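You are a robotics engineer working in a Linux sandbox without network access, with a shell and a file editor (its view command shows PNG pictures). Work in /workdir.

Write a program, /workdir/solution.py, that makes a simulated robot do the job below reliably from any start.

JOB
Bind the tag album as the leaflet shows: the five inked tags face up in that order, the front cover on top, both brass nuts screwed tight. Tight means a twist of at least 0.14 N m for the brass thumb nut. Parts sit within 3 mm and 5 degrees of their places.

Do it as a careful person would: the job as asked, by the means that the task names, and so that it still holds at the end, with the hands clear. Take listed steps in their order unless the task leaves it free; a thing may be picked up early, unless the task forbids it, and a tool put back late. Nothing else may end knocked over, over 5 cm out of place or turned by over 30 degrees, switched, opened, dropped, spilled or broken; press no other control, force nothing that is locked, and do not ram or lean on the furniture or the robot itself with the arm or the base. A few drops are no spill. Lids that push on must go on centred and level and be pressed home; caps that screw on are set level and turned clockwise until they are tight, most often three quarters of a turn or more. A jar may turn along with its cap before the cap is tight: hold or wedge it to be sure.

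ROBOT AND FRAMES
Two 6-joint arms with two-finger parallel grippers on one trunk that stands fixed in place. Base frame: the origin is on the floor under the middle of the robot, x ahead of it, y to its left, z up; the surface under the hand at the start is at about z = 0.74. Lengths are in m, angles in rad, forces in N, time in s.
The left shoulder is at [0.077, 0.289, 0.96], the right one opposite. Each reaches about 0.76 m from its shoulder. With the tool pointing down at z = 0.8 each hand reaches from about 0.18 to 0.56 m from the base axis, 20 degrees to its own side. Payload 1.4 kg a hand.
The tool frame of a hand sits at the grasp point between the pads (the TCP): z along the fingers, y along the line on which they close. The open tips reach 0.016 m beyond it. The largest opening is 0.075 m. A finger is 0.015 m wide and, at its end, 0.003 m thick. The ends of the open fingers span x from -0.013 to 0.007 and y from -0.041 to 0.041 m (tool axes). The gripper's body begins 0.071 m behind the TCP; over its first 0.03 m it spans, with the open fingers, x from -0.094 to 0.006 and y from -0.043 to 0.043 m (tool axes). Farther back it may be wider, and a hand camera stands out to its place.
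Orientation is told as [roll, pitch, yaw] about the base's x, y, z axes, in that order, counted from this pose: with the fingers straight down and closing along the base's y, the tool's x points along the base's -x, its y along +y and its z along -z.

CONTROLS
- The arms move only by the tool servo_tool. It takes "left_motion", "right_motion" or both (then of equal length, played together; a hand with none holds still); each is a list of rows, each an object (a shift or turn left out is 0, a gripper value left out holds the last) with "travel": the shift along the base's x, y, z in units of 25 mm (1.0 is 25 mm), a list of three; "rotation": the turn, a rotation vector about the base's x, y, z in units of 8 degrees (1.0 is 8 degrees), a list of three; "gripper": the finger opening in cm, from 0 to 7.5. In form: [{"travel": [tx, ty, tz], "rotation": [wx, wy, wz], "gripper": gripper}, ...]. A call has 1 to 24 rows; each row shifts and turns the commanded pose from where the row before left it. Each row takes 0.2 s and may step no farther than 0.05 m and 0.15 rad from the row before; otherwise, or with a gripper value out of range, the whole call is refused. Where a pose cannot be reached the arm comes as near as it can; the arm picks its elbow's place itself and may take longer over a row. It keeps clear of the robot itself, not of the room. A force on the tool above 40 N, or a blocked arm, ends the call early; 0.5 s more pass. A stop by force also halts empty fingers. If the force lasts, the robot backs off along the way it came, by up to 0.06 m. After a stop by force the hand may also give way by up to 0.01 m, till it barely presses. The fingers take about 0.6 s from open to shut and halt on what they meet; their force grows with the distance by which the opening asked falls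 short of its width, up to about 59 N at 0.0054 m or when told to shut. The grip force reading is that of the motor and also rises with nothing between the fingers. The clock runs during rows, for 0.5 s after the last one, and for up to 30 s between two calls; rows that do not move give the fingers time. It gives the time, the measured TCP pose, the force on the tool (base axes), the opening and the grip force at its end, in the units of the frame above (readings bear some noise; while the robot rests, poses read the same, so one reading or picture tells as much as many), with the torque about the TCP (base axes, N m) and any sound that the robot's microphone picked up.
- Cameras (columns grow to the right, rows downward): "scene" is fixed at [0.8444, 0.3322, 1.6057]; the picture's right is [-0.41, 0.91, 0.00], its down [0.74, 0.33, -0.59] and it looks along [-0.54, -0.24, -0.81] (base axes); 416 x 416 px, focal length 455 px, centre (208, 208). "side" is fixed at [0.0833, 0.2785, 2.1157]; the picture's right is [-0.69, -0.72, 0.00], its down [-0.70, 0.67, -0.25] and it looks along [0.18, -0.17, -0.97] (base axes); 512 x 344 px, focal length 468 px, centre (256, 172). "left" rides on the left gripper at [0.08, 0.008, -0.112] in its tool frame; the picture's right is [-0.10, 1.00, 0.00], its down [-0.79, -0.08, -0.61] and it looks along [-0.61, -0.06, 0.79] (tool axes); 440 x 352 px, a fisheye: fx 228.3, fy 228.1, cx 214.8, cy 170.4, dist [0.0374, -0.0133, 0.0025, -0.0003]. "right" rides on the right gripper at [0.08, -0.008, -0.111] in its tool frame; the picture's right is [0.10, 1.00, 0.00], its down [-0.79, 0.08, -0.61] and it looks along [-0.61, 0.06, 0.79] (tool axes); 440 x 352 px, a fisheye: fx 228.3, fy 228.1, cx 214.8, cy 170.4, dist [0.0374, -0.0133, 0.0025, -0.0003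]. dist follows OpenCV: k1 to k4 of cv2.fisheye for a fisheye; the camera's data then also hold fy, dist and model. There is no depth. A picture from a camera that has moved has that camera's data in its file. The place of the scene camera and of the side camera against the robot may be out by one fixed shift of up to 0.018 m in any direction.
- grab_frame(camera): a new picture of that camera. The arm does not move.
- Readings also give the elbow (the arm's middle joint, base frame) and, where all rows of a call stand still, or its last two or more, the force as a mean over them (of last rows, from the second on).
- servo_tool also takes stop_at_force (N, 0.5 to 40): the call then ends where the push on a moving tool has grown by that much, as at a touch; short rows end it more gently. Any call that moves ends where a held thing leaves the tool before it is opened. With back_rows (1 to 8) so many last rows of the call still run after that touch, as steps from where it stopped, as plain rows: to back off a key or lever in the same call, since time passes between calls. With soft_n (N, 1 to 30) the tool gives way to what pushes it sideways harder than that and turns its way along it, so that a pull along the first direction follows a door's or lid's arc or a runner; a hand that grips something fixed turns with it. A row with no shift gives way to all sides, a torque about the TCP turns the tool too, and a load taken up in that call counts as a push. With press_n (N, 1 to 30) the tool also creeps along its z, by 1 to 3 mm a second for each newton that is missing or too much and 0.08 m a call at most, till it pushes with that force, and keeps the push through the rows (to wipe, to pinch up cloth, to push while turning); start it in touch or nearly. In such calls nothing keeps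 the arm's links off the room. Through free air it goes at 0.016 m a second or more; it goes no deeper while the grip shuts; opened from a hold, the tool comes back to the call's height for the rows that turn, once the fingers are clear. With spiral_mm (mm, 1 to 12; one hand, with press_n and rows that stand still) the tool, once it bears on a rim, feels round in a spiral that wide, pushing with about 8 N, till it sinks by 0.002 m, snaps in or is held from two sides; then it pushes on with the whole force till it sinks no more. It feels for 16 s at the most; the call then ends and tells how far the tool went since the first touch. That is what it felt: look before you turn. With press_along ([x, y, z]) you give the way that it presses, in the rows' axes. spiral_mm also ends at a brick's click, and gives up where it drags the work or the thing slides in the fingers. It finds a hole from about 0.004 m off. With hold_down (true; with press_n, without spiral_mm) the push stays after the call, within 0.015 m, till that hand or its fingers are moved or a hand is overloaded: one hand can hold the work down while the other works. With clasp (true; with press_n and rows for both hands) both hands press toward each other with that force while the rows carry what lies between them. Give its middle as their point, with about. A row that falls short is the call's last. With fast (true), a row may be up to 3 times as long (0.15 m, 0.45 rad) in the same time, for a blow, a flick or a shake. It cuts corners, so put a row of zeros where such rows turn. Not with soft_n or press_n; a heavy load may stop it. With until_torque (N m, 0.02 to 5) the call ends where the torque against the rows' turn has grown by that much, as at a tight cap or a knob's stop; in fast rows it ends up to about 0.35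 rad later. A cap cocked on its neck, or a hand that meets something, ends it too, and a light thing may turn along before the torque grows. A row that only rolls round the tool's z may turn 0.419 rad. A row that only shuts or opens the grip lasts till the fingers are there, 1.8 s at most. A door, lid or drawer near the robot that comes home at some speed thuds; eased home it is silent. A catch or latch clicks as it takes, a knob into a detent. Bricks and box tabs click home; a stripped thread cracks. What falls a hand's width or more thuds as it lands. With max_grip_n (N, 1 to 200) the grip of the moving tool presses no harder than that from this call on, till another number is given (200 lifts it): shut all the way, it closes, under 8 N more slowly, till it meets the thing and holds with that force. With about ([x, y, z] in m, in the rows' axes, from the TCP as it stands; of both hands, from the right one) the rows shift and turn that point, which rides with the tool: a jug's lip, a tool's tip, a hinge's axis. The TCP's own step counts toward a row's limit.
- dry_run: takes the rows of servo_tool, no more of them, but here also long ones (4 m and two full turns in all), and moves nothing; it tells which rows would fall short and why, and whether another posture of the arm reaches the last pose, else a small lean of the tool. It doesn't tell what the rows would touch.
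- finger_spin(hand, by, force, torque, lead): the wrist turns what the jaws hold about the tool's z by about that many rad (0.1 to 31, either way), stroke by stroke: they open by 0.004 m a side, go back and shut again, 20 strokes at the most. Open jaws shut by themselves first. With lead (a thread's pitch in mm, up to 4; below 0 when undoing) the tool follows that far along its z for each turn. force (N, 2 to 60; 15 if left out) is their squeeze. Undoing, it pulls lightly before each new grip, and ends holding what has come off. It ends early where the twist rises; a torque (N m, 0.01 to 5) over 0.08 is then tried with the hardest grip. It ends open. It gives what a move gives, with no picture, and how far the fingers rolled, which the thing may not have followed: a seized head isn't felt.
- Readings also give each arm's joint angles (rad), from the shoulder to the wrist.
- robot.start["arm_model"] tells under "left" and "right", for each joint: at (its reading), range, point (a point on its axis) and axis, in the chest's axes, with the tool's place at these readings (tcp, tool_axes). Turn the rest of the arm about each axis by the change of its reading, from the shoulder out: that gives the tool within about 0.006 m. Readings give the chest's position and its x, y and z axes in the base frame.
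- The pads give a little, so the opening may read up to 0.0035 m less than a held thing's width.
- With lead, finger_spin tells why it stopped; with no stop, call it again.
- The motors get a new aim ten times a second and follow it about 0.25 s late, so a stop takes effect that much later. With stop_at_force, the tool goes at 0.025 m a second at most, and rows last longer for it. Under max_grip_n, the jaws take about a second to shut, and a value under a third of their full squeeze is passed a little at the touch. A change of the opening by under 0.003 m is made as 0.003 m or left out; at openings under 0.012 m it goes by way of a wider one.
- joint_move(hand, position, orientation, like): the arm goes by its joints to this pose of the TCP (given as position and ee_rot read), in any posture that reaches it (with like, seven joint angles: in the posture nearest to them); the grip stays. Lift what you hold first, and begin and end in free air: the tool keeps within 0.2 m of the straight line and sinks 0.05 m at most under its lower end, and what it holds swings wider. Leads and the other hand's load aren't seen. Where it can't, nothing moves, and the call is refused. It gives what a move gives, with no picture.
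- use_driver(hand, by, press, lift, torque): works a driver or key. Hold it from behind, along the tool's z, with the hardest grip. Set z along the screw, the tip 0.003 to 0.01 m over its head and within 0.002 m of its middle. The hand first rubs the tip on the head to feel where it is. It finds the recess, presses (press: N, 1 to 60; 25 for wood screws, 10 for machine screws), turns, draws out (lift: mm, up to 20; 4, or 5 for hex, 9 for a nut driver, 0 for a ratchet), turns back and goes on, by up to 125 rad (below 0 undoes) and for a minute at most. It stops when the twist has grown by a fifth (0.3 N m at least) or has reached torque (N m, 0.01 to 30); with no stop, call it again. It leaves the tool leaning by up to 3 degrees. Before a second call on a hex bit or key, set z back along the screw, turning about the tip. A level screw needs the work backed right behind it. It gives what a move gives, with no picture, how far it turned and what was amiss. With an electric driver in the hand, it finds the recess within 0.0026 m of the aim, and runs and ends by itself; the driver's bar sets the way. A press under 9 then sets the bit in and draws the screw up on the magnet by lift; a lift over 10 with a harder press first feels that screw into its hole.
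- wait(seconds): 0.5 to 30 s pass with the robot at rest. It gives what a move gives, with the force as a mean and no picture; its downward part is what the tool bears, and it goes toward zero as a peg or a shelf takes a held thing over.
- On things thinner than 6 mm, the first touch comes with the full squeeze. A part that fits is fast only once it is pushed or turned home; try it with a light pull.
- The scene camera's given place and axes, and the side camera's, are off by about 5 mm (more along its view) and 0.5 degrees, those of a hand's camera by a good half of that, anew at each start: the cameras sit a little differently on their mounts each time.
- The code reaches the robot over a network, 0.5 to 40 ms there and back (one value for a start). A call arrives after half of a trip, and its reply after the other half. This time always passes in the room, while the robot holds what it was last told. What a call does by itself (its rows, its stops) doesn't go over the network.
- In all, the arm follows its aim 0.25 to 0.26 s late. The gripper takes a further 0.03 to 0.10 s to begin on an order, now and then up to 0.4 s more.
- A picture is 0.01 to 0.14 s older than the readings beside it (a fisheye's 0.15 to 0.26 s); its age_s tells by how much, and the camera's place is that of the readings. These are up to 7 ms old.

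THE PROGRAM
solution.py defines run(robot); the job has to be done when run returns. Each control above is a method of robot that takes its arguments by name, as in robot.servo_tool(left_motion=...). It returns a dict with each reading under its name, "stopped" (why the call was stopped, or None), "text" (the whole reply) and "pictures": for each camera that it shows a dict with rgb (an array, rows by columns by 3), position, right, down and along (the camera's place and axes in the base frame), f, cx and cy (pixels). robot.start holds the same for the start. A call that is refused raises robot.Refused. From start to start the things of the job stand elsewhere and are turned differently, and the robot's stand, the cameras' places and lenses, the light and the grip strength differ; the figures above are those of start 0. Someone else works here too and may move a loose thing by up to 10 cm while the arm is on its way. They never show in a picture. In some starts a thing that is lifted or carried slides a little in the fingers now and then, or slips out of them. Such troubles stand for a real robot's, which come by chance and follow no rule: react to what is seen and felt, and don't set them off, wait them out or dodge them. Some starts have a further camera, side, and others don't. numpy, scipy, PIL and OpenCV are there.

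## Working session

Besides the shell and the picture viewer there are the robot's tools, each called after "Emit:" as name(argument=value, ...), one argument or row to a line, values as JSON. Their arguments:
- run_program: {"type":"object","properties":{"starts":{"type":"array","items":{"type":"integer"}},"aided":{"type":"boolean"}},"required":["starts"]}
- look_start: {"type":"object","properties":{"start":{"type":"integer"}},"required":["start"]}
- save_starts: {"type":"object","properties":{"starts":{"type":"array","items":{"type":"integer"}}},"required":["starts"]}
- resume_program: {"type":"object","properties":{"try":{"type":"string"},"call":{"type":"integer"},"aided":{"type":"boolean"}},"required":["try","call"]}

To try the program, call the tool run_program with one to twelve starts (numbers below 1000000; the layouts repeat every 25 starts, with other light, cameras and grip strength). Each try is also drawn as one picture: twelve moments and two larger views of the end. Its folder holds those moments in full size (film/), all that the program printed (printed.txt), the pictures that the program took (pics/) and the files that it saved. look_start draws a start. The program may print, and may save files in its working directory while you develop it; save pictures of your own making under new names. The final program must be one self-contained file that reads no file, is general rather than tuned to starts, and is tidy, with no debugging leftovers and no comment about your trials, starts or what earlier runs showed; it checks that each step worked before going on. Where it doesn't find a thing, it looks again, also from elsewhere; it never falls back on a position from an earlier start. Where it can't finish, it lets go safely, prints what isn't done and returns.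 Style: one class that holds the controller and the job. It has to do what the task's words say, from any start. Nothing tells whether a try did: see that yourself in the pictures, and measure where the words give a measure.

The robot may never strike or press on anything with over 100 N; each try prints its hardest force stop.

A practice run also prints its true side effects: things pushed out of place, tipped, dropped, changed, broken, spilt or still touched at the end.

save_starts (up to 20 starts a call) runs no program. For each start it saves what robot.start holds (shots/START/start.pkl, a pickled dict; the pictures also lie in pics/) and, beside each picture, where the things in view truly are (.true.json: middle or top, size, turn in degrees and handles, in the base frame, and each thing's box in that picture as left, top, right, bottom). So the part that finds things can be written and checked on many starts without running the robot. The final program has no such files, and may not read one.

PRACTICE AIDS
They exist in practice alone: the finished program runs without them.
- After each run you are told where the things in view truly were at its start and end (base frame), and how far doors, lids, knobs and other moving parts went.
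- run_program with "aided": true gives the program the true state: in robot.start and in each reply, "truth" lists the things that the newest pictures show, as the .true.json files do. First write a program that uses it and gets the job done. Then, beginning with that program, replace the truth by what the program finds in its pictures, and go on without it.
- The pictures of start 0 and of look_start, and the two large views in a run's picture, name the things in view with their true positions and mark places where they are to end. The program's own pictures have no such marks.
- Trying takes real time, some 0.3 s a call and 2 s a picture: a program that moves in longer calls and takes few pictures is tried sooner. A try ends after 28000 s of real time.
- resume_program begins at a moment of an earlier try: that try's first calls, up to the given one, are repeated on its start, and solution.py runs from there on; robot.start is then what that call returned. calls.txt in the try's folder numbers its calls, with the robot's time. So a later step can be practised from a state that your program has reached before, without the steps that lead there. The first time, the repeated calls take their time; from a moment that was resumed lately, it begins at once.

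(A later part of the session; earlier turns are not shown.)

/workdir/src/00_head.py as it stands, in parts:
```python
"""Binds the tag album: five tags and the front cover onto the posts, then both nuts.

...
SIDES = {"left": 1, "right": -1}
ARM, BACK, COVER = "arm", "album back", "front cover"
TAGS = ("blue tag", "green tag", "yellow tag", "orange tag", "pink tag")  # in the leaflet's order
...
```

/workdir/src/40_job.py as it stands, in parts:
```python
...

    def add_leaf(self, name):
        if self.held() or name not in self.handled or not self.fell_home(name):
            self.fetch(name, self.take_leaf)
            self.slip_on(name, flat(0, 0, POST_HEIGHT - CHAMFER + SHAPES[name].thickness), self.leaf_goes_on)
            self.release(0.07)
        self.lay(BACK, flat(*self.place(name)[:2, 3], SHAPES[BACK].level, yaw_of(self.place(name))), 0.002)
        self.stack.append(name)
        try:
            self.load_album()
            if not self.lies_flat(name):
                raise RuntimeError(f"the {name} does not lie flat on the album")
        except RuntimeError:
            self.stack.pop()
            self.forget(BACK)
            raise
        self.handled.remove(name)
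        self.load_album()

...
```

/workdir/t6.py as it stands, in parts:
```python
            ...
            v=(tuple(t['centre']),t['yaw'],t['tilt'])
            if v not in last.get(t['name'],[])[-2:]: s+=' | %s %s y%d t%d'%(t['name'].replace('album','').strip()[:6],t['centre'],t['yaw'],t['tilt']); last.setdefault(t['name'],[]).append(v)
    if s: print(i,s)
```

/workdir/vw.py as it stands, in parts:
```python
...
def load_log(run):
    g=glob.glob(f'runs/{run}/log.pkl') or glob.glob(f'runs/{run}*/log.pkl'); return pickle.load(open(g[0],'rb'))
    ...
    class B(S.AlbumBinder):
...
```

```bash
cd /workdir && export OMP_NUM_THREADS=1; cat > s2.py <<'EOF'
from vw import *
def tr(L,i,key):
    for k in range(i,max(i-8,0),-1):
        T={t['name']:t for t in L[k][2].get('truth',[])}
        a=[t for n,t in T.items() if key in n and 'board' not in n]; 
        if a:
            t=a[0]; s='%s y%d t%d'%(t['centre'],t['yaw'],t['tilt'])
            if 'album back' in T: B=T['album back']; s+=' rel %s'%(np.round((np.array(t['centre'])-B['centre'])[:2]*1000).astype(int))
            return s
    return ''
for r in sys.argv[1:]:
    L=load_log(r); print('==',r); cur=None; n=0
    for l in open(f'runs/{r}/notes.txt'):
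        w=l.split()
        if len(w)<4: continue
        if w[3]=='==' and w[4]=='add_leaf': cur=w[5] if w[5]!='front' else 'front cover'; n=0
        if w[3] in('DROP','fell','rub','MISHAP','covers') or n and w[3] in('grip','seated'):
            n+=1
            if n<26: print(' '.join([w[0]]+w[3:])[:90].replace('np.float64',''),'|',tr(L,int(w[0]),cur) if w[3] in('fell','grip') else '')
EOF
python s2.py 031_start0 031_start4 031_start6 031_start7 031_start8
```

```text
== 031_start0
44 DROP album back [411. 7.2 806.7] | 
46 MISHAP dropped album back | 
65 grip blue tag 0.0532 13.6 | [0.345, 0.251, 0.757] y-86 t1 rel [-45 272]
75 DROP blue tag [401.4 -11.9 797.4] | 
77 MISHAP dropped blue tag | 
83 fell blue tag True [-0.4 -0.3] [378.2 -19.8 756.6] | [0.39, -0.021, 0.747] y-91 t0 rel [0 0]
84 covers 70 | 
103 grip blue tag 0.057 16.0 | [0.39, -0.025, 0.747] y-91 t0 rel [0 0]
103 MISHAP the fingers missed the blue tag | 
109 fell blue tag True [-0.6 -0.1] [376.3 -23.7 755.6] | [0.39, -0.025, 0.747] y-91 t0 rel [0 0]
110 covers 65 | 
123 grip blue tag 0.057 15.5 | [0.39, -0.026, 0.747] y-91 t0 rel [0 1]
123 MISHAP the fingers missed the blue tag | 
129 fell blue tag True [ 0.2 -0.2] [376.2 -27.6 755.2] | [0.39, -0.026, 0.747] y-91 t0 rel [0 1]
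130 covers 67 | 
141 grip blue tag 0.057 15.9 | [0.39, -0.028, 0.747] y-91 t0 rel [0 0]
141 MISHAP the fingers missed the blue tag | 
147 fell blue tag True [-0.5 -0.4] [376.3 -27.7 755.6] | [0.39, -0.028, 0.747] y-91 t0 rel [0 0]
148 covers 69 | 
159 grip blue tag 0.0572 14.8 | [0.39, -0.031, 0.747] y-90 t0 rel [0 0]
159 MISHAP the fingers missed the blue tag | 
165 fell blue tag True [-0.6 -0.2] [376.3 -31.7 755.5] | [0.39, -0.031, 0.747] y-90 t0 rel [0 0]
166 covers 70 | 
179 grip blue tag 0.057 17.3 | [0.39, -0.033, 0.747] y-90 t0 rel [0 1]
179 MISHAP the fingers missed the blue tag | 
== 031_start4
74 DROP blue tag [407.4 139.8 811.3] | 
76 MISHAP dropped blue tag | 
81 fell blue tag False [-0.4 1. ] [401.7 142.2 761.9] | [0.422, 0.147, 0.76] y-89 t0 rel [ 33 173]
98 grip blue tag 0.0532 15.4 | [0.422, 0.147, 0.76] y-89 t0 rel [ 33 173]
104 MISHAP the left arm stopped early (stopped in row 5 (left hand): the held thing left t | 
109 fell blue tag False [ -0.5 -59.6] [396.1 20.5 759.4] | [0.402, 0.012, 0.758] y-91 t38 rel [13 38]
109 rub blue tag 0 [-0. 0.] 0.742 | 
123 fell blue tag False [ 0.5 -61.5] [383.6 2.6 759.8] | [0.402, 0.007, 0.758] y-91 t38 rel [13 37]
123 rub blue tag 0 [0. 0.] 0.742 | 
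135 fell blue tag False [ 1.4 -57.3] [383.6 0.9 759. ] | [0.402, 0.007, 0.758] y-91 t38 rel [13 38]
135 rub blue tag 0 [0. 0.] 0.742 | 
147 fell blue tag False [ 1.7 -56.4] [384.7 -0.5 758.9] | [0.402, 0.007, 0.758] y-91 t38 rel [13 38]
147 rub blue tag 0 [0. 0.] 0.742 | 
159 fell blue tag False [ 0.6 -59.4] [385.3 -0.6 759.8] | [0.402, 0.007, 0.758] y-91 t38 rel [13 38]
159 rub blue tag 0 [0. 0.] 0.742 | 
169 MISHAP the blue tag does not lie level | 
174 fell blue tag False [ -1.7 -61.2] [398.4 0.2 760. ] | [0.402, 0.007, 0.757] y-91 t38 rel [13 38]
174 rub blue tag 0 [0. 0.] 0.742 | 
187 fell blue tag True [ 2.3 -59.6] [383.6 -2.8 759.4] | [0.402, 0.004, 0.758] y-91 t38 rel [13 37]
187 rub blue tag 0 [0. 0.] 0.742 | 
200 fell blue tag False [ -1.8 -59.8] [398.1 11. 760.3] | [0.402, 0.005, 0.757] y-91 t38 rel [13 39]
200 rub blue tag 0 [-0. 0.] 0.742 | 
213 fell blue tag True [ 6. -51.9] [385. -7.6 759. ] | [0.402, 0.002, 0.757] y-91 t38 rel [13 38]
213 rub blue tag 0 [0. 0.] 0.7478 | 
228 fell blue tag False [ -1.4 -61.1] [398.3 -5.8 760. ] | [0.402, 0.002, 0.757] y-91 t38 rel [13 38]
== 031_start6
84 DROP blue tag [376. -19.4 821.5] | 
86 MISHAP dropped blue tag | 
91 fell blue tag False [-0.4 49.5] [337.5 -33.3 763.1] | [0.37, -0.034, 0.762] y-92 t34 rel [-5  2]
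91 rub blue tag 0 [ 0. -0.] 0.7478 | 
103 fell blue tag False [ 0.3 47.2] [343.4 -31.9 760.6] | [0.371, -0.034, 0.762] y-92 t34 rel [-4  2]
103 rub blue tag 0 [ 0. -0.] 0.7478 | 
117 fell blue tag False [-0.3 46.7] [345.9 -31.7 760.2] | [0.371, -0.034, 0.762] y-92 t34 rel [-5  2]
117 rub blue tag 0 [ 0. -0.] 0.7478 | 
129 fell blue tag True [-1. 46.8] [349.8 -33.5 759.9] | [0.372, -0.034, 0.762] y-92 t34 rel [-4  2]
129 rub blue tag 0 [ 0. -0.] 0.7478 | 
143 fell blue tag True [-1.2 46.6] [351.8 -33.6 759.9] | [0.372, -0.034, 0.762] y-92 t34 rel [-4  2]
143 rub blue tag 0.022 (0, 0) 0.7498 | 
155 MISHAP the blue tag does not lie level | 
159 fell blue tag False [-3.2 49.9] [340.4 -36.4 764.1] | [0.374, -0.033, 0.762] y-92 t33 rel [-4  1]
159 rub blue tag 0 [ 0. -0.] 0.7478 | 
171 fell blue tag False [-2.3 48.4] [343.8 -34.7 761.8] | [0.374, -0.033, 0.762] y-92 t33 rel [-4  1]
171 rub blue tag 0 [ 0. -0.] 0.7478 | 
185 fell blue tag False [-1.8 46.8] [345.9 -35.8 760.3] | [0.375, -0.033, 0.762] y-92 t33 rel [-3  1]
185 rub blue tag 0 [ 0. -0.] 0.7478 | 
197 fell blue tag True [-2. 46.] [349.9 -39.3 759.7] | [0.375, -0.033, 0.762] y-92 t33 rel [-3  1]
197 rub blue tag 0 [ 0. -0.] 0.7478 | 
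209 fell blue tag True [-1.6 45.7] [353.7 -41.2 759.8] | [0.375, -0.033, 0.762] y-92 t33 rel [-3  1]
209 rub blue tag 0.022 (0, 0) 0.7498 | 
219 MISHAP the blue tag does not lie level | 
223 fell blue tag False [-4.8 -0.6] [344.7 -37.9 759.3] | [0.38, -0.033, 0.747] y-92 t0 rel [ 1 -1]
364 DROP yellow tag [331.1 103.4 813.4] | 
366 MISHAP dropped yellow tag | 
371 fell yellow tag False [-1.5 14.4] [324.7 109.1 754.5] | [0.329, 0.103, 0.746] y-90 t10 rel [-43 139]
384 grip yellow tag 0.053 14.4 | [0.329, 0.102, 0.747] y-90 t8 rel [-43 138]
407 seated yellow tag 1.0 [ 0. -0.2 -1.1 6.8 -5.4 -1.7] | 
425 DROP orange tag [367.7 -24.3 821.5] | 
427 MISHAP dropped orange tag | 
433 fell orange tag True [ 1.4 29.5] [351.3 -39.7 760.5] | [0.365, -0.034, 0.765] y-90 t22 rel [-4 -1]
433 rub orange tag 0.022 (0, 0) 0.757 | 
447 fell orange tag True [ 0. 30.6] [355.7 -39.7 759.3] | [0.366, -0.033, 0.765] y-91 t22 rel [-4 -1]
447 rub orange tag 0 [ 0. -0.] 0.755 | 
459 fell orange tag True [-1.8 35.9] [358.4 -40. 759. ] | [0.366, -0.033, 0.765] y-91 t22 rel [-4 -1]
459 rub orange tag 0.022 (0, 0) 0.757 | 
471 fell orange tag True [-1.8 30.5] [360. -39.4 758.6] | [0.368, -0.032, 0.765] y-91 t22 rel [-2 -1]
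471 rub orange tag 0 [ 0. -0.] 0.755 | 
483 fell orange tag True [-2.5 29.1] [360.2 -41.3 758.9] | [0.367, -0.033, 0.764] y-91 t22 rel [-3 -2]
483 rub orange tag 0.022 (0, 0) 0.757 | 
495 MISHAP the orange tag does not lie level | 
499 fell orange tag True [-0.3 31.1] [352. -42.4 761. ] | [0.367, -0.033, 0.764] y-91 t22 rel [-3 -2]
499 rub orange tag 0.022 (0, 0) 0.757 | 
515 fell orange tag True [-1.5 30. ] [352.1 -42. 760.2] | [0.368, -0.033, 0.764] y-91 t22 rel [-2 -2]
515 rub orange tag 0 [ 0. -0.] 0.755 | 
529 fell orange tag False [-2.1 -4.2] [352.6 -57.1 756.1] | [0.368, -0.046, 0.754] y-94 t0 rel [ -2 -15]
540 grip orange tag 0.0532 15.0 | [0.368, -0.044, 0.754] y-94 t0 rel [ -2 -13]
542 MISHAP the right arm stopped early (stopped in row 5 (right hand): the held thing left | 
547 fell orange tag False [-0.8 -6.2] [352.3 -58.3 756.6] | [0.369, -0.045, 0.754] y-93 t0 rel [ -1 -14]
560 grip orange tag 0.053 15.4 | [0.369, -0.043, 0.754] y-92 t0 rel [ -1 -12]
586 seated orange tag 1.0 [ -0.9 0.1 0.1 -10.8 4.1 -7.4] | 
== 031_start7
74 DROP blue tag [446.4 -40.6 819.3] | 
76 MISHAP dropped blue tag | 
81 fell blue tag True [ -0.7 -60.8] [432.3 -52.2 759.7] | [0.439, -0.047, 0.757] y-91 t38 rel [10 38]
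81 rub blue tag 0 [0. 0.] 0.7478 | 
93 fell blue tag True [ -0.4 -60.6] [434.2 -50.7 759.4] | [0.439, -0.053, 0.758] y-92 t38 rel [10 38]
93 rub blue tag 0 [0. 0.] 0.7478 | 
107 fell blue tag True [ -1. -62.5] [435.8 -63.3 761.2] | [0.439, -0.056, 0.758] y-92 t38 rel [10 37]
107 rub blue tag 0 [0. 0.] 0.7478 | 
121 fell blue tag True [ -0.3 -61.1] [438.1 -56.8 759.9] | [0.439, -0.057, 0.758] y-92 t38 rel [10 37]
121 rub blue tag 0 [0. 0.] 0.7478 | 
133 fell blue tag True [ -1.1 -62.4] [437.9 -69.3 761.3] | [0.439, -0.062, 0.758] y-92 t39 rel [10 36]
133 rub blue tag 0 [0. 0.] 0.7478 | 
143 MISHAP the blue tag does not lie level | 
147 fell blue tag True [ -0.1 -62.5] [427.2 -57.6 760.2] | [0.439, -0.064, 0.758] y-92 t39 rel [11 37]
147 rub blue tag 0 [-0. 0.] 0.7478 | 
159 fell blue tag True [ -0.9 -64.1] [428.6 -66.8 763.7] | [0.439, -0.071, 0.758] y-92 t39 rel [11 36]
159 rub blue tag 0 [-0. 0.] 0.7478 | 
171 fell blue tag True [ -0.5 -64.7] [430.4 -76. 762.6] | [0.438, -0.078, 0.758] y-93 t40 rel [10 35]
171 rub blue tag 0 [0. 0.] 0.7478 | 
185 fell blue tag True [ -0.5 -64.9] [431.7 -79.6 762.4] | [0.438, -0.08, 0.758] y-93 t41 rel [10 35]
185 rub blue tag 0 [0. 0.] 0.7478 | 
199 fell blue tag True [ 0.5 -67. ] [432.7 -88.7 759.3] | [0.437, -0.091, 0.759] y-94 t42 rel [10 34]
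199 rub blue tag 0 [0. 0.] 0.7478 | 
209 MISHAP the blue tag does not lie level | 
214 fell blue tag True [ 1.6 -66.9] [429.5 -78.5 755.4] | [0.437, -0.095, 0.759] y-94 t42 rel [10 33]
== 031_start8
42 DROP album back [344.5 -14. 807.3] | 
44 MISHAP dropped album back | 
64 grip blue tag 0.0531 17.0 | [0.345, 0.259, 0.757] y-86 t0 rel [-38 299]
70 DROP blue tag [367.5 64.1 817.4] | 
72 MISHAP dropped blue tag | 
77 fell blue tag False [-0.2 0.5] [360.3 71.6 754.4] | [0.368, 0.06, 0.741] y-88 t0 rel [-15 100]
92 grip blue tag 0.0531 14.1 | [0.368, 0.06, 0.741] y-88 t0 rel [-15 100]
127 seated blue tag 0.98 [-0.8 0.2 -0.2 2.6 21.8 0.9] | 
249 MISHAP the green tag does not go onto the posts | 
254 fell green tag False [-2.1 2.9] [468. 274.1 760. ] | [0.482, 0.267, 0.757] y-87 t0 rel [106 300]
267 grip green tag 0.0534 14.9 | [0.482, 0.268, 0.758] y-87 t2 rel [106 301]
296 seated green tag 1.0 [-0.6 -0.3 -0.4 3.4 4.8 -2.2] | 
320 DROP yellow tag [371.9 -27.6 790.7] | 
322 MISHAP dropped yellow tag | 
328 fell yellow tag True [ 0.1 -8.5] [359.6 -51.5 756.7] | [0.373, -0.044, 0.752] y-94 t0 rel [  1 -15]
329 covers 223 | 
342 grip yellow tag 0.0532 14.9 | [0.373, -0.043, 0.752] y-93 t0 rel [  1 -14]
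349 MISHAP the right arm stopped early (stopped in row 7 (right hand): the held thing left | 
353 fell yellow tag False [ -1.2 -23.4] [322.3 10.8 755.8] | [0.336, 0.022, 0.747] y-75 t13 rel [-36  51]
353 rub yellow tag 0 [-0. 0.] 0.742 | 
362 MISHAP the right arm stopped early (stopped in row 11 (right hand): the force on the t | 
369 fell yellow tag False [ 0.8 -21.5] [336.1 13.7 756.1] | [0.343, 0.003, 0.748] y-92 t11 rel [-29  44]
369 rub yellow tag 0 [0. 0.] 0.742 | 
385 fell yellow tag False [ 0.5 -21.5] [336. 16.2 758.1] | [0.344, 0.004, 0.748] y-91 t11 rel [-28  45]
385 rub yellow tag 0 [-0. 0.] 0.742 | 
397 fell yellow tag False [ 0.4 -16.2] [335.3 18.1 758.5] | [0.345, 0.006, 0.747] y-89 t11 rel [-27  47]
410 grip yellow tag 0.0532 14.9 | [0.345, 0.011, 0.747] y-88 t10 rel [-27  52]
444 seated yellow tag 1.0 [ -1. -0. 1.2 3.3 -10.9 -7. ] | 
504 DROP pink tag [364.4 -41.5 797.5] | 
506 MISHAP dropped pink tag | 
511 fell pink tag True [-1.6 0.7] [358.2 -42.1 758.6] | [0.369, -0.038, 0.757] y-83 t0 rel [0 0]
512 covers 0 | 
512 rub pink tag 0.022 (0, 0) 0.7594000000000001 | 
524 fell pink tag True [-1.7 6.7] [358.5 -40.7 759.1] | [0.369, -0.038, 0.757] y-83 t0 rel [0 0]
525 covers 0 | 
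527 seated pink tag 0.98 [-0.6 -0.1 0.5 39.6 25.6 6.9] | 
```

```bash
cd /workdir && ls && wc -l src/*.py && cat src/00_head.py src/10_move.py
```

```text
a10.py
a11.py
a12.py
a13.py
a2.py
a3.py
a4.py
a5.py
a6.py
a7.py
a8.py
a9.py
built.py
c1.pkl
c1.py
c2.py
c3.pkl
c3.py
c4.py
c5.py
c6.py
c7.py
cam.py
col.pkl
col2.pkl
d1.py
d2.py
d3.py
d3a.err
d3b.err
d4.py
devh.py
devlog.py
dv.py
e1.py
ev.py
exp10.py
exp11.py
exp12.py
exp13.py
exp14.py
exp15.py
exp16.py
exp17.py
exp18.py
exp19.py
exp2.py
exp20.py
exp3.py
exp4.py
exp5.py
exp6.py
exp7.py
exp8.py
exp9.py
f1.py
f2.py
f3.py
full.py
j1.py
j2.py
k1.py
k2.py
kin.py
layouts.pkl
lf.py
m1.py
m2.py
m3.py
mk.py
mont.py
n1.py
n2.pkl
n2.py
n3.py
n4.py
n5.py
n5_c.pkl
n5_o.pkl
nut1.pkl
nut2.pkl
o1.py
p1.py
pics
plot.py
q1.py
r1.pkl
r2.pkl
runs
s1.py
s2.py
shots
solution.py
src
src_v1
src_v2
src_v3
src_v4
src_v5
start0
t1.py
t2.py
t3.py
t4.py
t5.py
t6.py
tr.py
tr2.py
v
vm.py
vw.py
  209 src/00_head.py
  207 src/10_move.py
  341 src/20_see.py
  146 src/30_find.py
  483 src/40_job.py
 1386 total
"""Binds the tag album: five tags and the front cover onto the posts, then both nuts.

The arms' readings are too rough for the posts, so the hand's camera guides every
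approach.  Parts are found by colour and shape; a Kalman filter then fits their outlines
to the edges in each picture and so tracks the parts and the error of the arm's joints.
One arm works at a time while the other waits aside.

Poses are 4x4 matrices.  A part's frame sits in the middle of its top face, x along
its length towards the tags' eyelet, y towards the edge with the holes.
"""
from contextlib import suppress
from itertools import product
from types import SimpleNamespace

import cv2
import numpy as np
from scipy.ndimage import gaussian_filter1d, maximum_filter1d
from scipy.optimize import least_squares
from scipy.spatial.transform import Rotation

SIDES = {"left": 1, "right": -1}
ARM, BACK, COVER = "arm", "album back", "front cover"
TAGS = ("blue tag", "green tag", "yellow tag", "orange tag", "pink tag")  # in the leaflet's order
LEAVES = TAGS + (COVER,)
NUTS = ("first nut", "second nut")
BOARDS = {"left": "left board", "right": "right board"}

TABLE = 0.74
SLAT = 0.008  # the leaves wait on slats of this height
POSTS = np.array([[-0.034, 0.018], [0.030, 0.018]])
POST_HEIGHT = 0.025
CHAMFER = 0.0008
NUT_HEIGHT = 0.011  # from its foot to the upper rim of its head
NUT_SOCKET = 0.0037  # a nut slides this far onto its post before the thread takes
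PITCH = 0.0008
LEAF_GRIP = 18  # newtons
STROKE = 1.6  # the wrist turns a nut from this roll to its opposite
STROKE_LEAN = 0.15  # brings the wrist nearly over the nut

TIP = np.array([0.005, 0.0, 0.015])  # middle of the fingertips in the tool frame
PAD = np.array([0.002, 0.0, 0.011])  # where the pads hold a round thing best
JOINTS = [0, 1, 3, 4, 5, 6]  # the readings that belong to real joints
FRICTION = np.array([0.008, 0.032, 0.018, 0.022, 0.018, 0.015])  # first guess of how far each joint trails
SCATTER = np.array([0.002, 0.003, 0.003, 0.003, 0.002, 0.002])  # how well a joint can be stopped
STIFFNESS = np.array([80.0, 80.0, 80.0, 10.0, 10.0, 10.0])  # N m a radian
ARM_DOUBT = np.array([0.015, 0.025, 0.035, 0.04, 0.04, 0.04])  # how far a joint may be from its reading
BENT_ELBOW = 0.5
FRONT = 0.26  # the tool keeps ahead of this x
LEDGE = (0.153, 0.842, 0.042)  # x and z of the front edge of the robot's stand, and the room the camera needs from it

SURVEY = ((0.42, 0.33), (0.53, 0.36), (0.55, 0.22), (0.42, 0.18), (0.53, 0.05), (0.40, 0.02))  # spots on a hand's side
CELL = 0.002
GRID = np.stack(np.meshgrid(np.arange(0.16, 0.74, CELL), np.arange(-0.6, 0.6, CELL)), -1)

WOOD = np.array([168.0, 128.0, 82.0])  # the table's usual colour; pictures are scaled so that it turns mid-grey
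# Mean and spread of the logarithms of red to green, blue to green and green, counted from the table's colour.
COLOURS = {"wood": ((0, 0, 0), (0.04, 0.06, 0.22)),
           "grey": ((-0.25, 0.4, -0.1), (0.04, 0.06, 0.3)),
           "brown": ((0.05, 0.2, -0.7), (0.06, 0.08, 0.3)),
           "brass": ((0.01, -0.38, -0.1), (0.06, 0.14, 0.3)),
           "blue": ((-0.45, 1.0, -0.5), (0.12, 0.2, 0.4)),
           "green": ((-0.75, -0.5, -0.1), (0.16, 0.2, 0.35)),
           "yellow": ((-0.07, -0.9, 0.1), (0.07, 0.35, 0.35)),
           "orange": ((0.4, -0.7, -0.4), (0.13, 0.28, 0.35)),
           "pink": ((0.42, 0.65, -0.4), (0.17, 0.13, 0.4))}


def turn(vector):
    return cv2.Rodrigues(np.asarray(vector, float))[0]


def pose(place=(0, 0, 0), axes=None):
    result = np.eye(4)
    result[:3, 3] = place
    if axes is not None:
        result[:3, :3] = axes
    return result


def flat(x, y, z=0.0, yaw=0.0):
    return pose((x, y, z), turn((0, 0, yaw)))


def inv(a):
    return pose(-a[:3, :3].T @ a[:3, 3], a[:3, :3].T)


def apply(a, points):
    return np.asarray(points) @ a[:3, :3].T + a[:3, 3]


def rotvec(axes):
    return Rotation.from_matrix(axes).as_rotvec()


def gap(a, b):
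    """Shift and turn, in the base's axes, that take pose a to pose b."""
    return np.r_[b[:3, 3] - a[:3, 3], rotvec(b[:3, :3] @ a[:3, :3].T)]


def shifted(a, step):
    return pose(a[:3, 3] + step[:3], turn(step[3:]) @ a[:3, :3])


def raised(a, height):
    return pose(a[:3, 3] + [0, 0, height], a[:3, :3])


def yaw_of(a):
    return np.arctan2(-a[0, 1], a[1, 1])


def wrap(angle):
    return (angle + np.pi) % (2 * np.pi) - np.pi


def tool_axes(yaw=0.0, lean=0.0):
    """Fingers down, leaning forward by lean, with the whole hand turned by yaw."""
    return turn((0, 0, yaw)) @ turn((0, -lean, 0)) @ np.diag([-1.0, 1.0, -1.0])


def grip_pose(point, yaw, lean, spot=PAD):
    """Tool pose with a spot of the hand at the point."""
    axes = tool_axes(yaw, lean)
    return pose(point - axes @ spot, axes)


def tolerances(frame, *sizes):
    """Weights for misses along and about the axes of a frame."""
    return np.kron(np.eye(2), frame[:3, :3].T) / np.array(sizes)[:, None]


def rectangle(length, width, cut=0.0):
    x, y = length / 2, width / 2
    corners = [(x, cut - y), (x, y - cut), (x - cut, y), (-x, y), (-x, -y), (x - cut, -y)]
    return np.array(corners if cut else corners[:2] + corners[3:5])


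def edge_marks(outline, drop, corner=0.0, pitch=0.006):
    """Short stretches of an outline to look for: x, y, outward normal, length, side and depth of the lower edge."""
    marks = []
    for side, (a, b) in enumerate(zip(outline, np.roll(outline, -1, 0))):
        size = np.linalg.norm(b - a)
        along, span = (b - a) / size, size - 2 * corner
        count = max(1, round(span / pitch))
        marks += [[*(a + along * (corner + span * (i + 0.5) / count)), along[1], -along[0], span / count, side, drop]
                  for i in range(count)]
    return np.array(marks)


def make_shapes():
    """What each part looks like.

    level is the height of its top where it waits.  mixes of red, green and blue fall across its edge from the inside
    out.  It counts as found with a likeness of colour and outline, and a support of its marks by edges, above these.
    slide is how it may shift in the fingers.
    """
    def shape(outline, thickness, level, colour, mixes, marks, likeness=0.5, support=0.64,
              slide=(0.01, 0.002, 0.005, 0.08, 0.15, 0.05)):
        return SimpleNamespace(outline=outline, width=np.ptp(outline[:, 1]), thickness=thickness, level=TABLE + level,
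                               colour=colour, mixes=np.array(mixes, np.float32), marks=marks, likeness=likeness,
                               support=support, slide=np.array(slide))

    tag, plate, board = rectangle(0.108, 0.054, 0.008), rectangle(0.114, 0.058), rectangle(0.26, 0.26)
    emblem_marks = edge_marks(rectangle(0.0306, 0.0306)[::-1] - [0, 0.01], -0.0006, 0.003)
    emblem_marks[:, 5] += 4
    rim = 0.0095 * np.array([(np.cos(a), np.sin(a)) for a in np.arange(24) * np.pi / 12])
    rim_marks = edge_marks(rim, 0.0074)
    rim_marks[:, 5] //= 3
    inks = ([(-1.3, 0, 0.65)], [(-0.7, 1.2, -0.5)], [(0, 1, -0.65), (0.25, 0.6, -0.85)],
            [(1.3, -1, 0), (0.9, -0.2, -0.7)], [(0.8, -1.2, 0.4)])
    shapes = {name: shape(tag, 0.0024, 0.0104 + SLAT, name.split()[0], ink, edge_marks(tag, 0, 0.002))
              for name, ink in zip(TAGS, inks)}
    shapes[COVER] = shape(plate, 0.0048, 0.0128 + SLAT, "brown", [(-0.4, -0.5, 0), (1, 0, -1)],
                          np.vstack([edge_marks(plate, 0.0048, 0.004), emblem_marks]), likeness=0.33)
    shapes[BACK] = shape(plate, 0.0058, 0.0058, "brown", [(-0.6, -0.3, 0)], edge_marks(plate, 0.0058, 0.004))
    for name in BOARDS.values():
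        shapes[name] = shape(board, 0.008, 0.008, "grey", [(-1.3, 0, 0.65)], edge_marks(board, 0.008, 0.005, 0.0125),
                             likeness=0.33, support=0.55)
    for name in NUTS:
        shapes[name] = shape(rim, 0.0074, 0.008 + NUT_HEIGHT, "brass", [(0.2, 0.35, -0.65)], rim_marks,
                             likeness=0.6, support=0.8, slide=(0, 0.001, 0.005, 0, 0, 0))
    return shapes


SHAPES = make_shapes()
SLOTS = {name: slice(6 * i, 6 * i + 6) for i, name in enumerate((ARM, *SHAPES))}


class AlbumBinder:
    def __init__(self, robot):
        self.robot = robot
        self.reading = robot.start
        self.arms = {hand: self.make_arm(hand) for hand in SIDES}
        self.arm = self.arms["right"]  # the arm at work
        self.places = {}  # pose of each tracked part: in the world, or on its carrier
        self.carriers = {}  # the arm for the part that it holds, the album's back for what is on the posts
        self.hints = {}  # where the parts that are not tracked were last seen
        self.spread = np.zeros((6 * len(SLOTS),) * 2)  # joint covariance of the arm's error and the places
        self.doubt(ARM, ARM_DOUBT)
        self.dice = np.random.default_rng(0)
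        self.origin = None  # how the part in the fingers was taken
        self.handled = set()  # leaves that the fingers have gone for; they may lie anyhow
        self.stack = []  # leaves on the posts
        self.turned = {}  # for each nut on a post, how far it has been turned
        self.twists = {nut: [] for nut in NUTS}  # the torques read on the way
        self.felt = {nut: 0 for nut in NUTS}  # in how many grips it has been felt tight
        self.press = 14.0  # how hard the hand bears down on a nut, so that the album does not turn with it

    # ------------------------------------------------------------------ arms

    def make_arm(self, hand):
        model = self.robot.start["arm_model"][hand]
        chest = pose(self.reading["chest position"], turn(rotvec(np.transpose(self.reading["chest axes"]))))
        axes = np.array(model["axis"])[JOINTS]
        tool = self.read_pose(hand)
        return SimpleNamespace(
            hand=hand, zero=np.array(model["at"])[JOINTS], limits=np.array(model["range"])[JOINTS],
            points=apply(chest, model["point"])[JOINTS],
            axes=axes / np.linalg.norm(axes, axis=1)[:, None] @ chest[:3, :3].T,
            rest=chest @ pose(model["tcp"], turn(rotvec(np.transpose(model["tool_axes"])))),
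            mount=inv(tool) @ self.camera_pose(self.robot.start["pictures"][hand]),
            angles=np.array(self.reading[hand + "_joint angles"])[JOINTS],
            offset=np.zeros(6),  # true joint angles less the read ones
            usual_offset=np.zeros(6),  # the same at the end of the last step that went well
            lag=np.array([-FRICTION, FRICTION]),  # command less reading after a move down, and after one up
            command=tool, known=(None, None), woods=[])

    def read(self, quantity):
        return self.reading[f"{self.arm.hand}_{quantity}"]

    def read_pose(self, hand):
        axes = Rotation.from_euler("xyz", self.reading[hand + "_ee_rot"]).as_matrix() @ tool_axes()
        return pose(self.reading[hand + "_position"], axes)

    def forward(self, angles):
        """Tool pose at these joint angles, and its Jacobian in the base's axes."""
        arm, chain, axes, points = self.arm, np.eye(4), [], []
        if not np.array_equal(angles, arm.known[0]):
            for axis, point, angle in zip(arm.axes, arm.points, angles - arm.zero):
                axes.append(chain[:3, :3] @ axis)
                points.append(apply(chain, point))
                spin = turn(axis * angle)
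                chain = chain @ pose(point - spin @ point, spin)
            tool = chain @ arm.rest
            arm.known = angles.copy(), (tool, np.vstack([np.cross(axes, tool[:3, 3] - points).T, np.transpose(axes)]))
        return arm.known[1]

    def tool(self, angles=None):
        """Where the tool truly is at the present or the given readings, as far as the pictures have shown."""
        return self.forward((self.arm.angles if angles is None else angles) + self.arm.offset)[0].copy()

    def jacobian(self):
        return self.forward(self.arm.angles + self.arm.offset)[1]

    def heading(self, point):
        x, y = point[:2] - self.arm.points[0, :2]
        return np.arctan2(y, x)

    def distance(self, hand, point):
        return np.linalg.norm(point[:2] - self.arms[hand].points[0, :2])

    def nearest(self, point):
        return min(SIDES, key=lambda hand: self.distance(hand, point))

    def leeway(self, angles):
        """How far these readings are from a joint's end, a straight elbow and the robot's body; 1 leaves room to correct."""
        tool, limits = self.forward(angles)[0], self.arm.limits
        camera = (tool @ self.arm.mount)[[0, 2], 3]
        body = min(tool[0, 3] - FRONT, np.linalg.norm(np.maximum(camera - LEDGE[:2], 0)) - LEDGE[2])
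        joints = min((angles - limits[:, 0]).min(), (limits[:, 1] - angles).min())
        return min((joints - 0.05) / 0.06, (angles[2] - BENT_ELBOW) / 0.15, body / 0.008)

    def solve(self, goal, near=None):
        """Joint readings at which the tool truly is at the goal, or None where that is out of easy reach."""
        arm, heading = self.arm, self.heading(goal[:3, 3])
        sense = np.sign(arm.axes[0, 2])
        usual = np.array([sense * heading, 0.5, 1.4, 1.1, 1.57, -sense * wrap(yaw_of(goal) - heading)])
        angles = usual if near is None else near
        for _ in range(30):
            tool, jacobian = self.forward(angles + arm.offset)
            miss = gap(tool, goal)
            if np.abs(miss).max() < 1e-6:
                return angles if self.leeway(angles) > 0 else None
            step = np.linalg.solve(jacobian.T @ jacobian + 1e-6 * np.eye(6), jacobian.T @ miss)
            angles = angles + step / max(1, np.abs(step).max() / 0.3)
        return None

    def reaches(self, *goals):
        """Whether the arm gets to these poses from above, with some room to correct."""
        solutions = (self.solve(raised(goal, height)) for goal in goals for height in (0, 0.06))
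        return all(angles is not None and self.leeway(angles) > 1 for angles in solutions)

    def note(self, reply):
        """Takes in new readings; after a move the joints, and a part in the fingers, are known less well."""
        self.reading = reply
        angles = np.array(self.read("joint angles"))[JOINTS]
        moved, self.arm.angles = np.abs(angles - self.arm.angles), angles
        self.doubt(ARM, min(moved.max(), 0.004) + 0.02 * moved + 0.005 * moved.max(), keep=True)
        if self.held():
            self.doubt(self.held(), min(moved.max(), 0.2) * SHAPES[self.held()].slide, keep=True)

    def send(self, commands, grip=None, **options):
        """Plays commanded poses as rows, cutting up any step that is too long for one."""
        arm, rows = self.arm, []
        moving = commands[0] is not arm.command
        for command in commands:
            step = gap(arm.command, command)
            count = 1 + int(max(np.linalg.norm(step[:3]) / 0.048, np.linalg.norm(step[3:]) / 0.145))
            rows += [{"travel": (step[:3] / count / 0.025).tolist(),
                      "rotation": (step[3:] / count / np.radians(8)).tolist()}] * count
            arm.command = command
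        if grip is not None:
            rows[0] = dict(rows[0], gripper=100 * grip)
        for first in range(0, len(rows), 24):
            self.note(self.robot.servo_tool(**{arm.hand + "_motion": rows[first:first + 24]}, **options))
            if self.reading["stopped"] or moving and "out of reach" in self.reading["text"]:
                arm.command = self.read_pose(arm.hand)
                if self.held() and "left the tool" in self.reading["text"]:
                    self.forget(self.held())
                raise RuntimeError(f"the {arm.hand} arm stopped early ({self.reading['stopped'] or 'out of reach'})")

    def follow(self, path, grip=None, press=0.0):
        """Takes the joints through these readings, leading each by its friction.

        They come to rest at the end, or with press keep bearing down by about that many newtons.
        """
        arm = self.arm
        steps = np.diff([arm.angles, *path], axis=0)
        slack = arm.lag.mean(0)
        aims = path + np.where(np.abs(steps) > 1e-6, np.where(steps > 0, arm.lag[1], arm.lag[0]), slack)
        if press:
            aims = aims - [press * self.forward(angles)[1][2] / STIFFNESS for angles in path]
        aims = [*aims, aims[-1], aims[-1]] + ([] if press else [path[-1] + slack])
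        self.send([self.forward(aim)[0] for aim in aims], grip)
        run = steps[-4:].sum(0)
        rate = 0.4 * np.clip(np.abs(run) / 0.008, 0, 1) * (run * steps[-1] > 0) * (not press)
        arm.lag[(run > 0).astype(int), range(6)] += rate * np.clip(path[-1] - arm.angles, -0.02, 0.02)
        lead = np.clip((arm.lag[1] - arm.lag[0]) / 2, 0.3 * FRICTION, 2 * FRICTION)
        arm.lag = np.clip(arm.lag.mean(0), -0.06, 0.06) + [-lead, lead]

    def shares(self, end, pace):
        """Shares of the way to these readings, one a row, that slow down towards its end."""
        length = np.abs(end - self.arm.angles).max()
        return np.sin(np.linspace(0, np.pi / 2, 3 + int(1.5 * length / pace))[1:])

    def drive(self, end, pace, press=0.0):
        self.follow(self.arm.angles + np.outer(self.shares(end, pace), end - self.arm.angles), press=press)

    def swing(self, height, pace, press=0.0):
        """Raises or lowers the tool by the shoulder alone; the other joints stick, and so keep their aim."""
        self.drive(self.arm.angles + np.eye(6)[1] * height / self.jacobian()[2, 1], pace, press)

    def move(self, goal, pace=0.12, grip=None, press=0.0):
        """Takes the pads along a straight line to a pose."""
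        start, end = self.arm.angles, self.solve(goal)
        if end is None:
            raise RuntimeError(f"a pose is out of the {self.arm.hand} arm's reach")
        first, last, path = apply(self.tool(), PAD), apply(goal, PAD), []
        for share in self.shares(end, pace):
            angles = start + share * (end - start)
            axes = self.tool(angles)[:3, :3]
            straight = self.solve(pose(first + share * (last - first) - axes @ PAD, axes), angles)
            path.append(angles if straight is None else straight)
        self.follow(np.array(path), grip, press)

    def rise(self, height):
        """Lifts the tool: straight up where it can, else by the shoulder."""
        goal = raised(self.tool(), height)
        if self.solve(goal) is None:
            self.swing(height, 0.05)
        else:
            self.move(goal, 0.05)

    def get_clear(self):
        """Lifts the fingertips above everything on the table."""
        height = TABLE + 0.07 - apply(self.tool(), TIP)[2]
        if height > 0.01:
            self.rise(height)

    def nudge(self, goal, weights):
        """Corrects a small miss with the joints that promise the best result: each one used adds some scatter."""
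        effect, miss = weights @ self.jacobian(), weights @ gap(self.tool(), goal)
        options = []
        for used in np.array(list(product((0, 1), repeat=6)))[1:]:
            columns = effect * used
            step = np.linalg.solve(columns.T @ columns + np.eye(6) / 0.1 ** 2, columns.T @ miss)
            options.append((np.sum((columns @ step - miss) ** 2) + np.sum((columns * SCATTER) ** 2), step))
        self.drive(self.arm.angles + min(options, key=lambda option: option[0])[1], 0.02)

    def set_grip(self, opening, force=200):
        self.send([self.arm.command] * 3, opening, max_grip_n=force)
        return self.read("width")

    def restart_command(self):
        """In free air, makes the commanded pose a known one again: it drifts, and is lost when a call ends early."""
        here = self.read_pose(self.arm.hand)
        orientation = Rotation.from_matrix(here[:3, :3] @ tool_axes().T).as_euler("xyz")
        with suppress(self.robot.Refused):
            self.note(self.robot.joint_move(hand=self.arm.hand, position=here[:3, 3].tolist(),
                                            orientation=orientation.tolist(), like=list(self.read("joint angles"))))
            self.arm.command = here
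            self.arm.lag -= self.arm.lag.mean(0)

    def park(self):
        side = SIDES[self.arm.hand]
        self.get_clear()
        self.move(pose((0.3, 0.48 * side, 0.93), tool_axes(0.6 * side, 0.1)))

    def use(self, hand):
        """Hands the work to an arm, which then has to find the parts for itself."""
        if hand != self.arm.hand:
            self.park()
            self.forget_all()
            self.arm = self.arms[hand]
```

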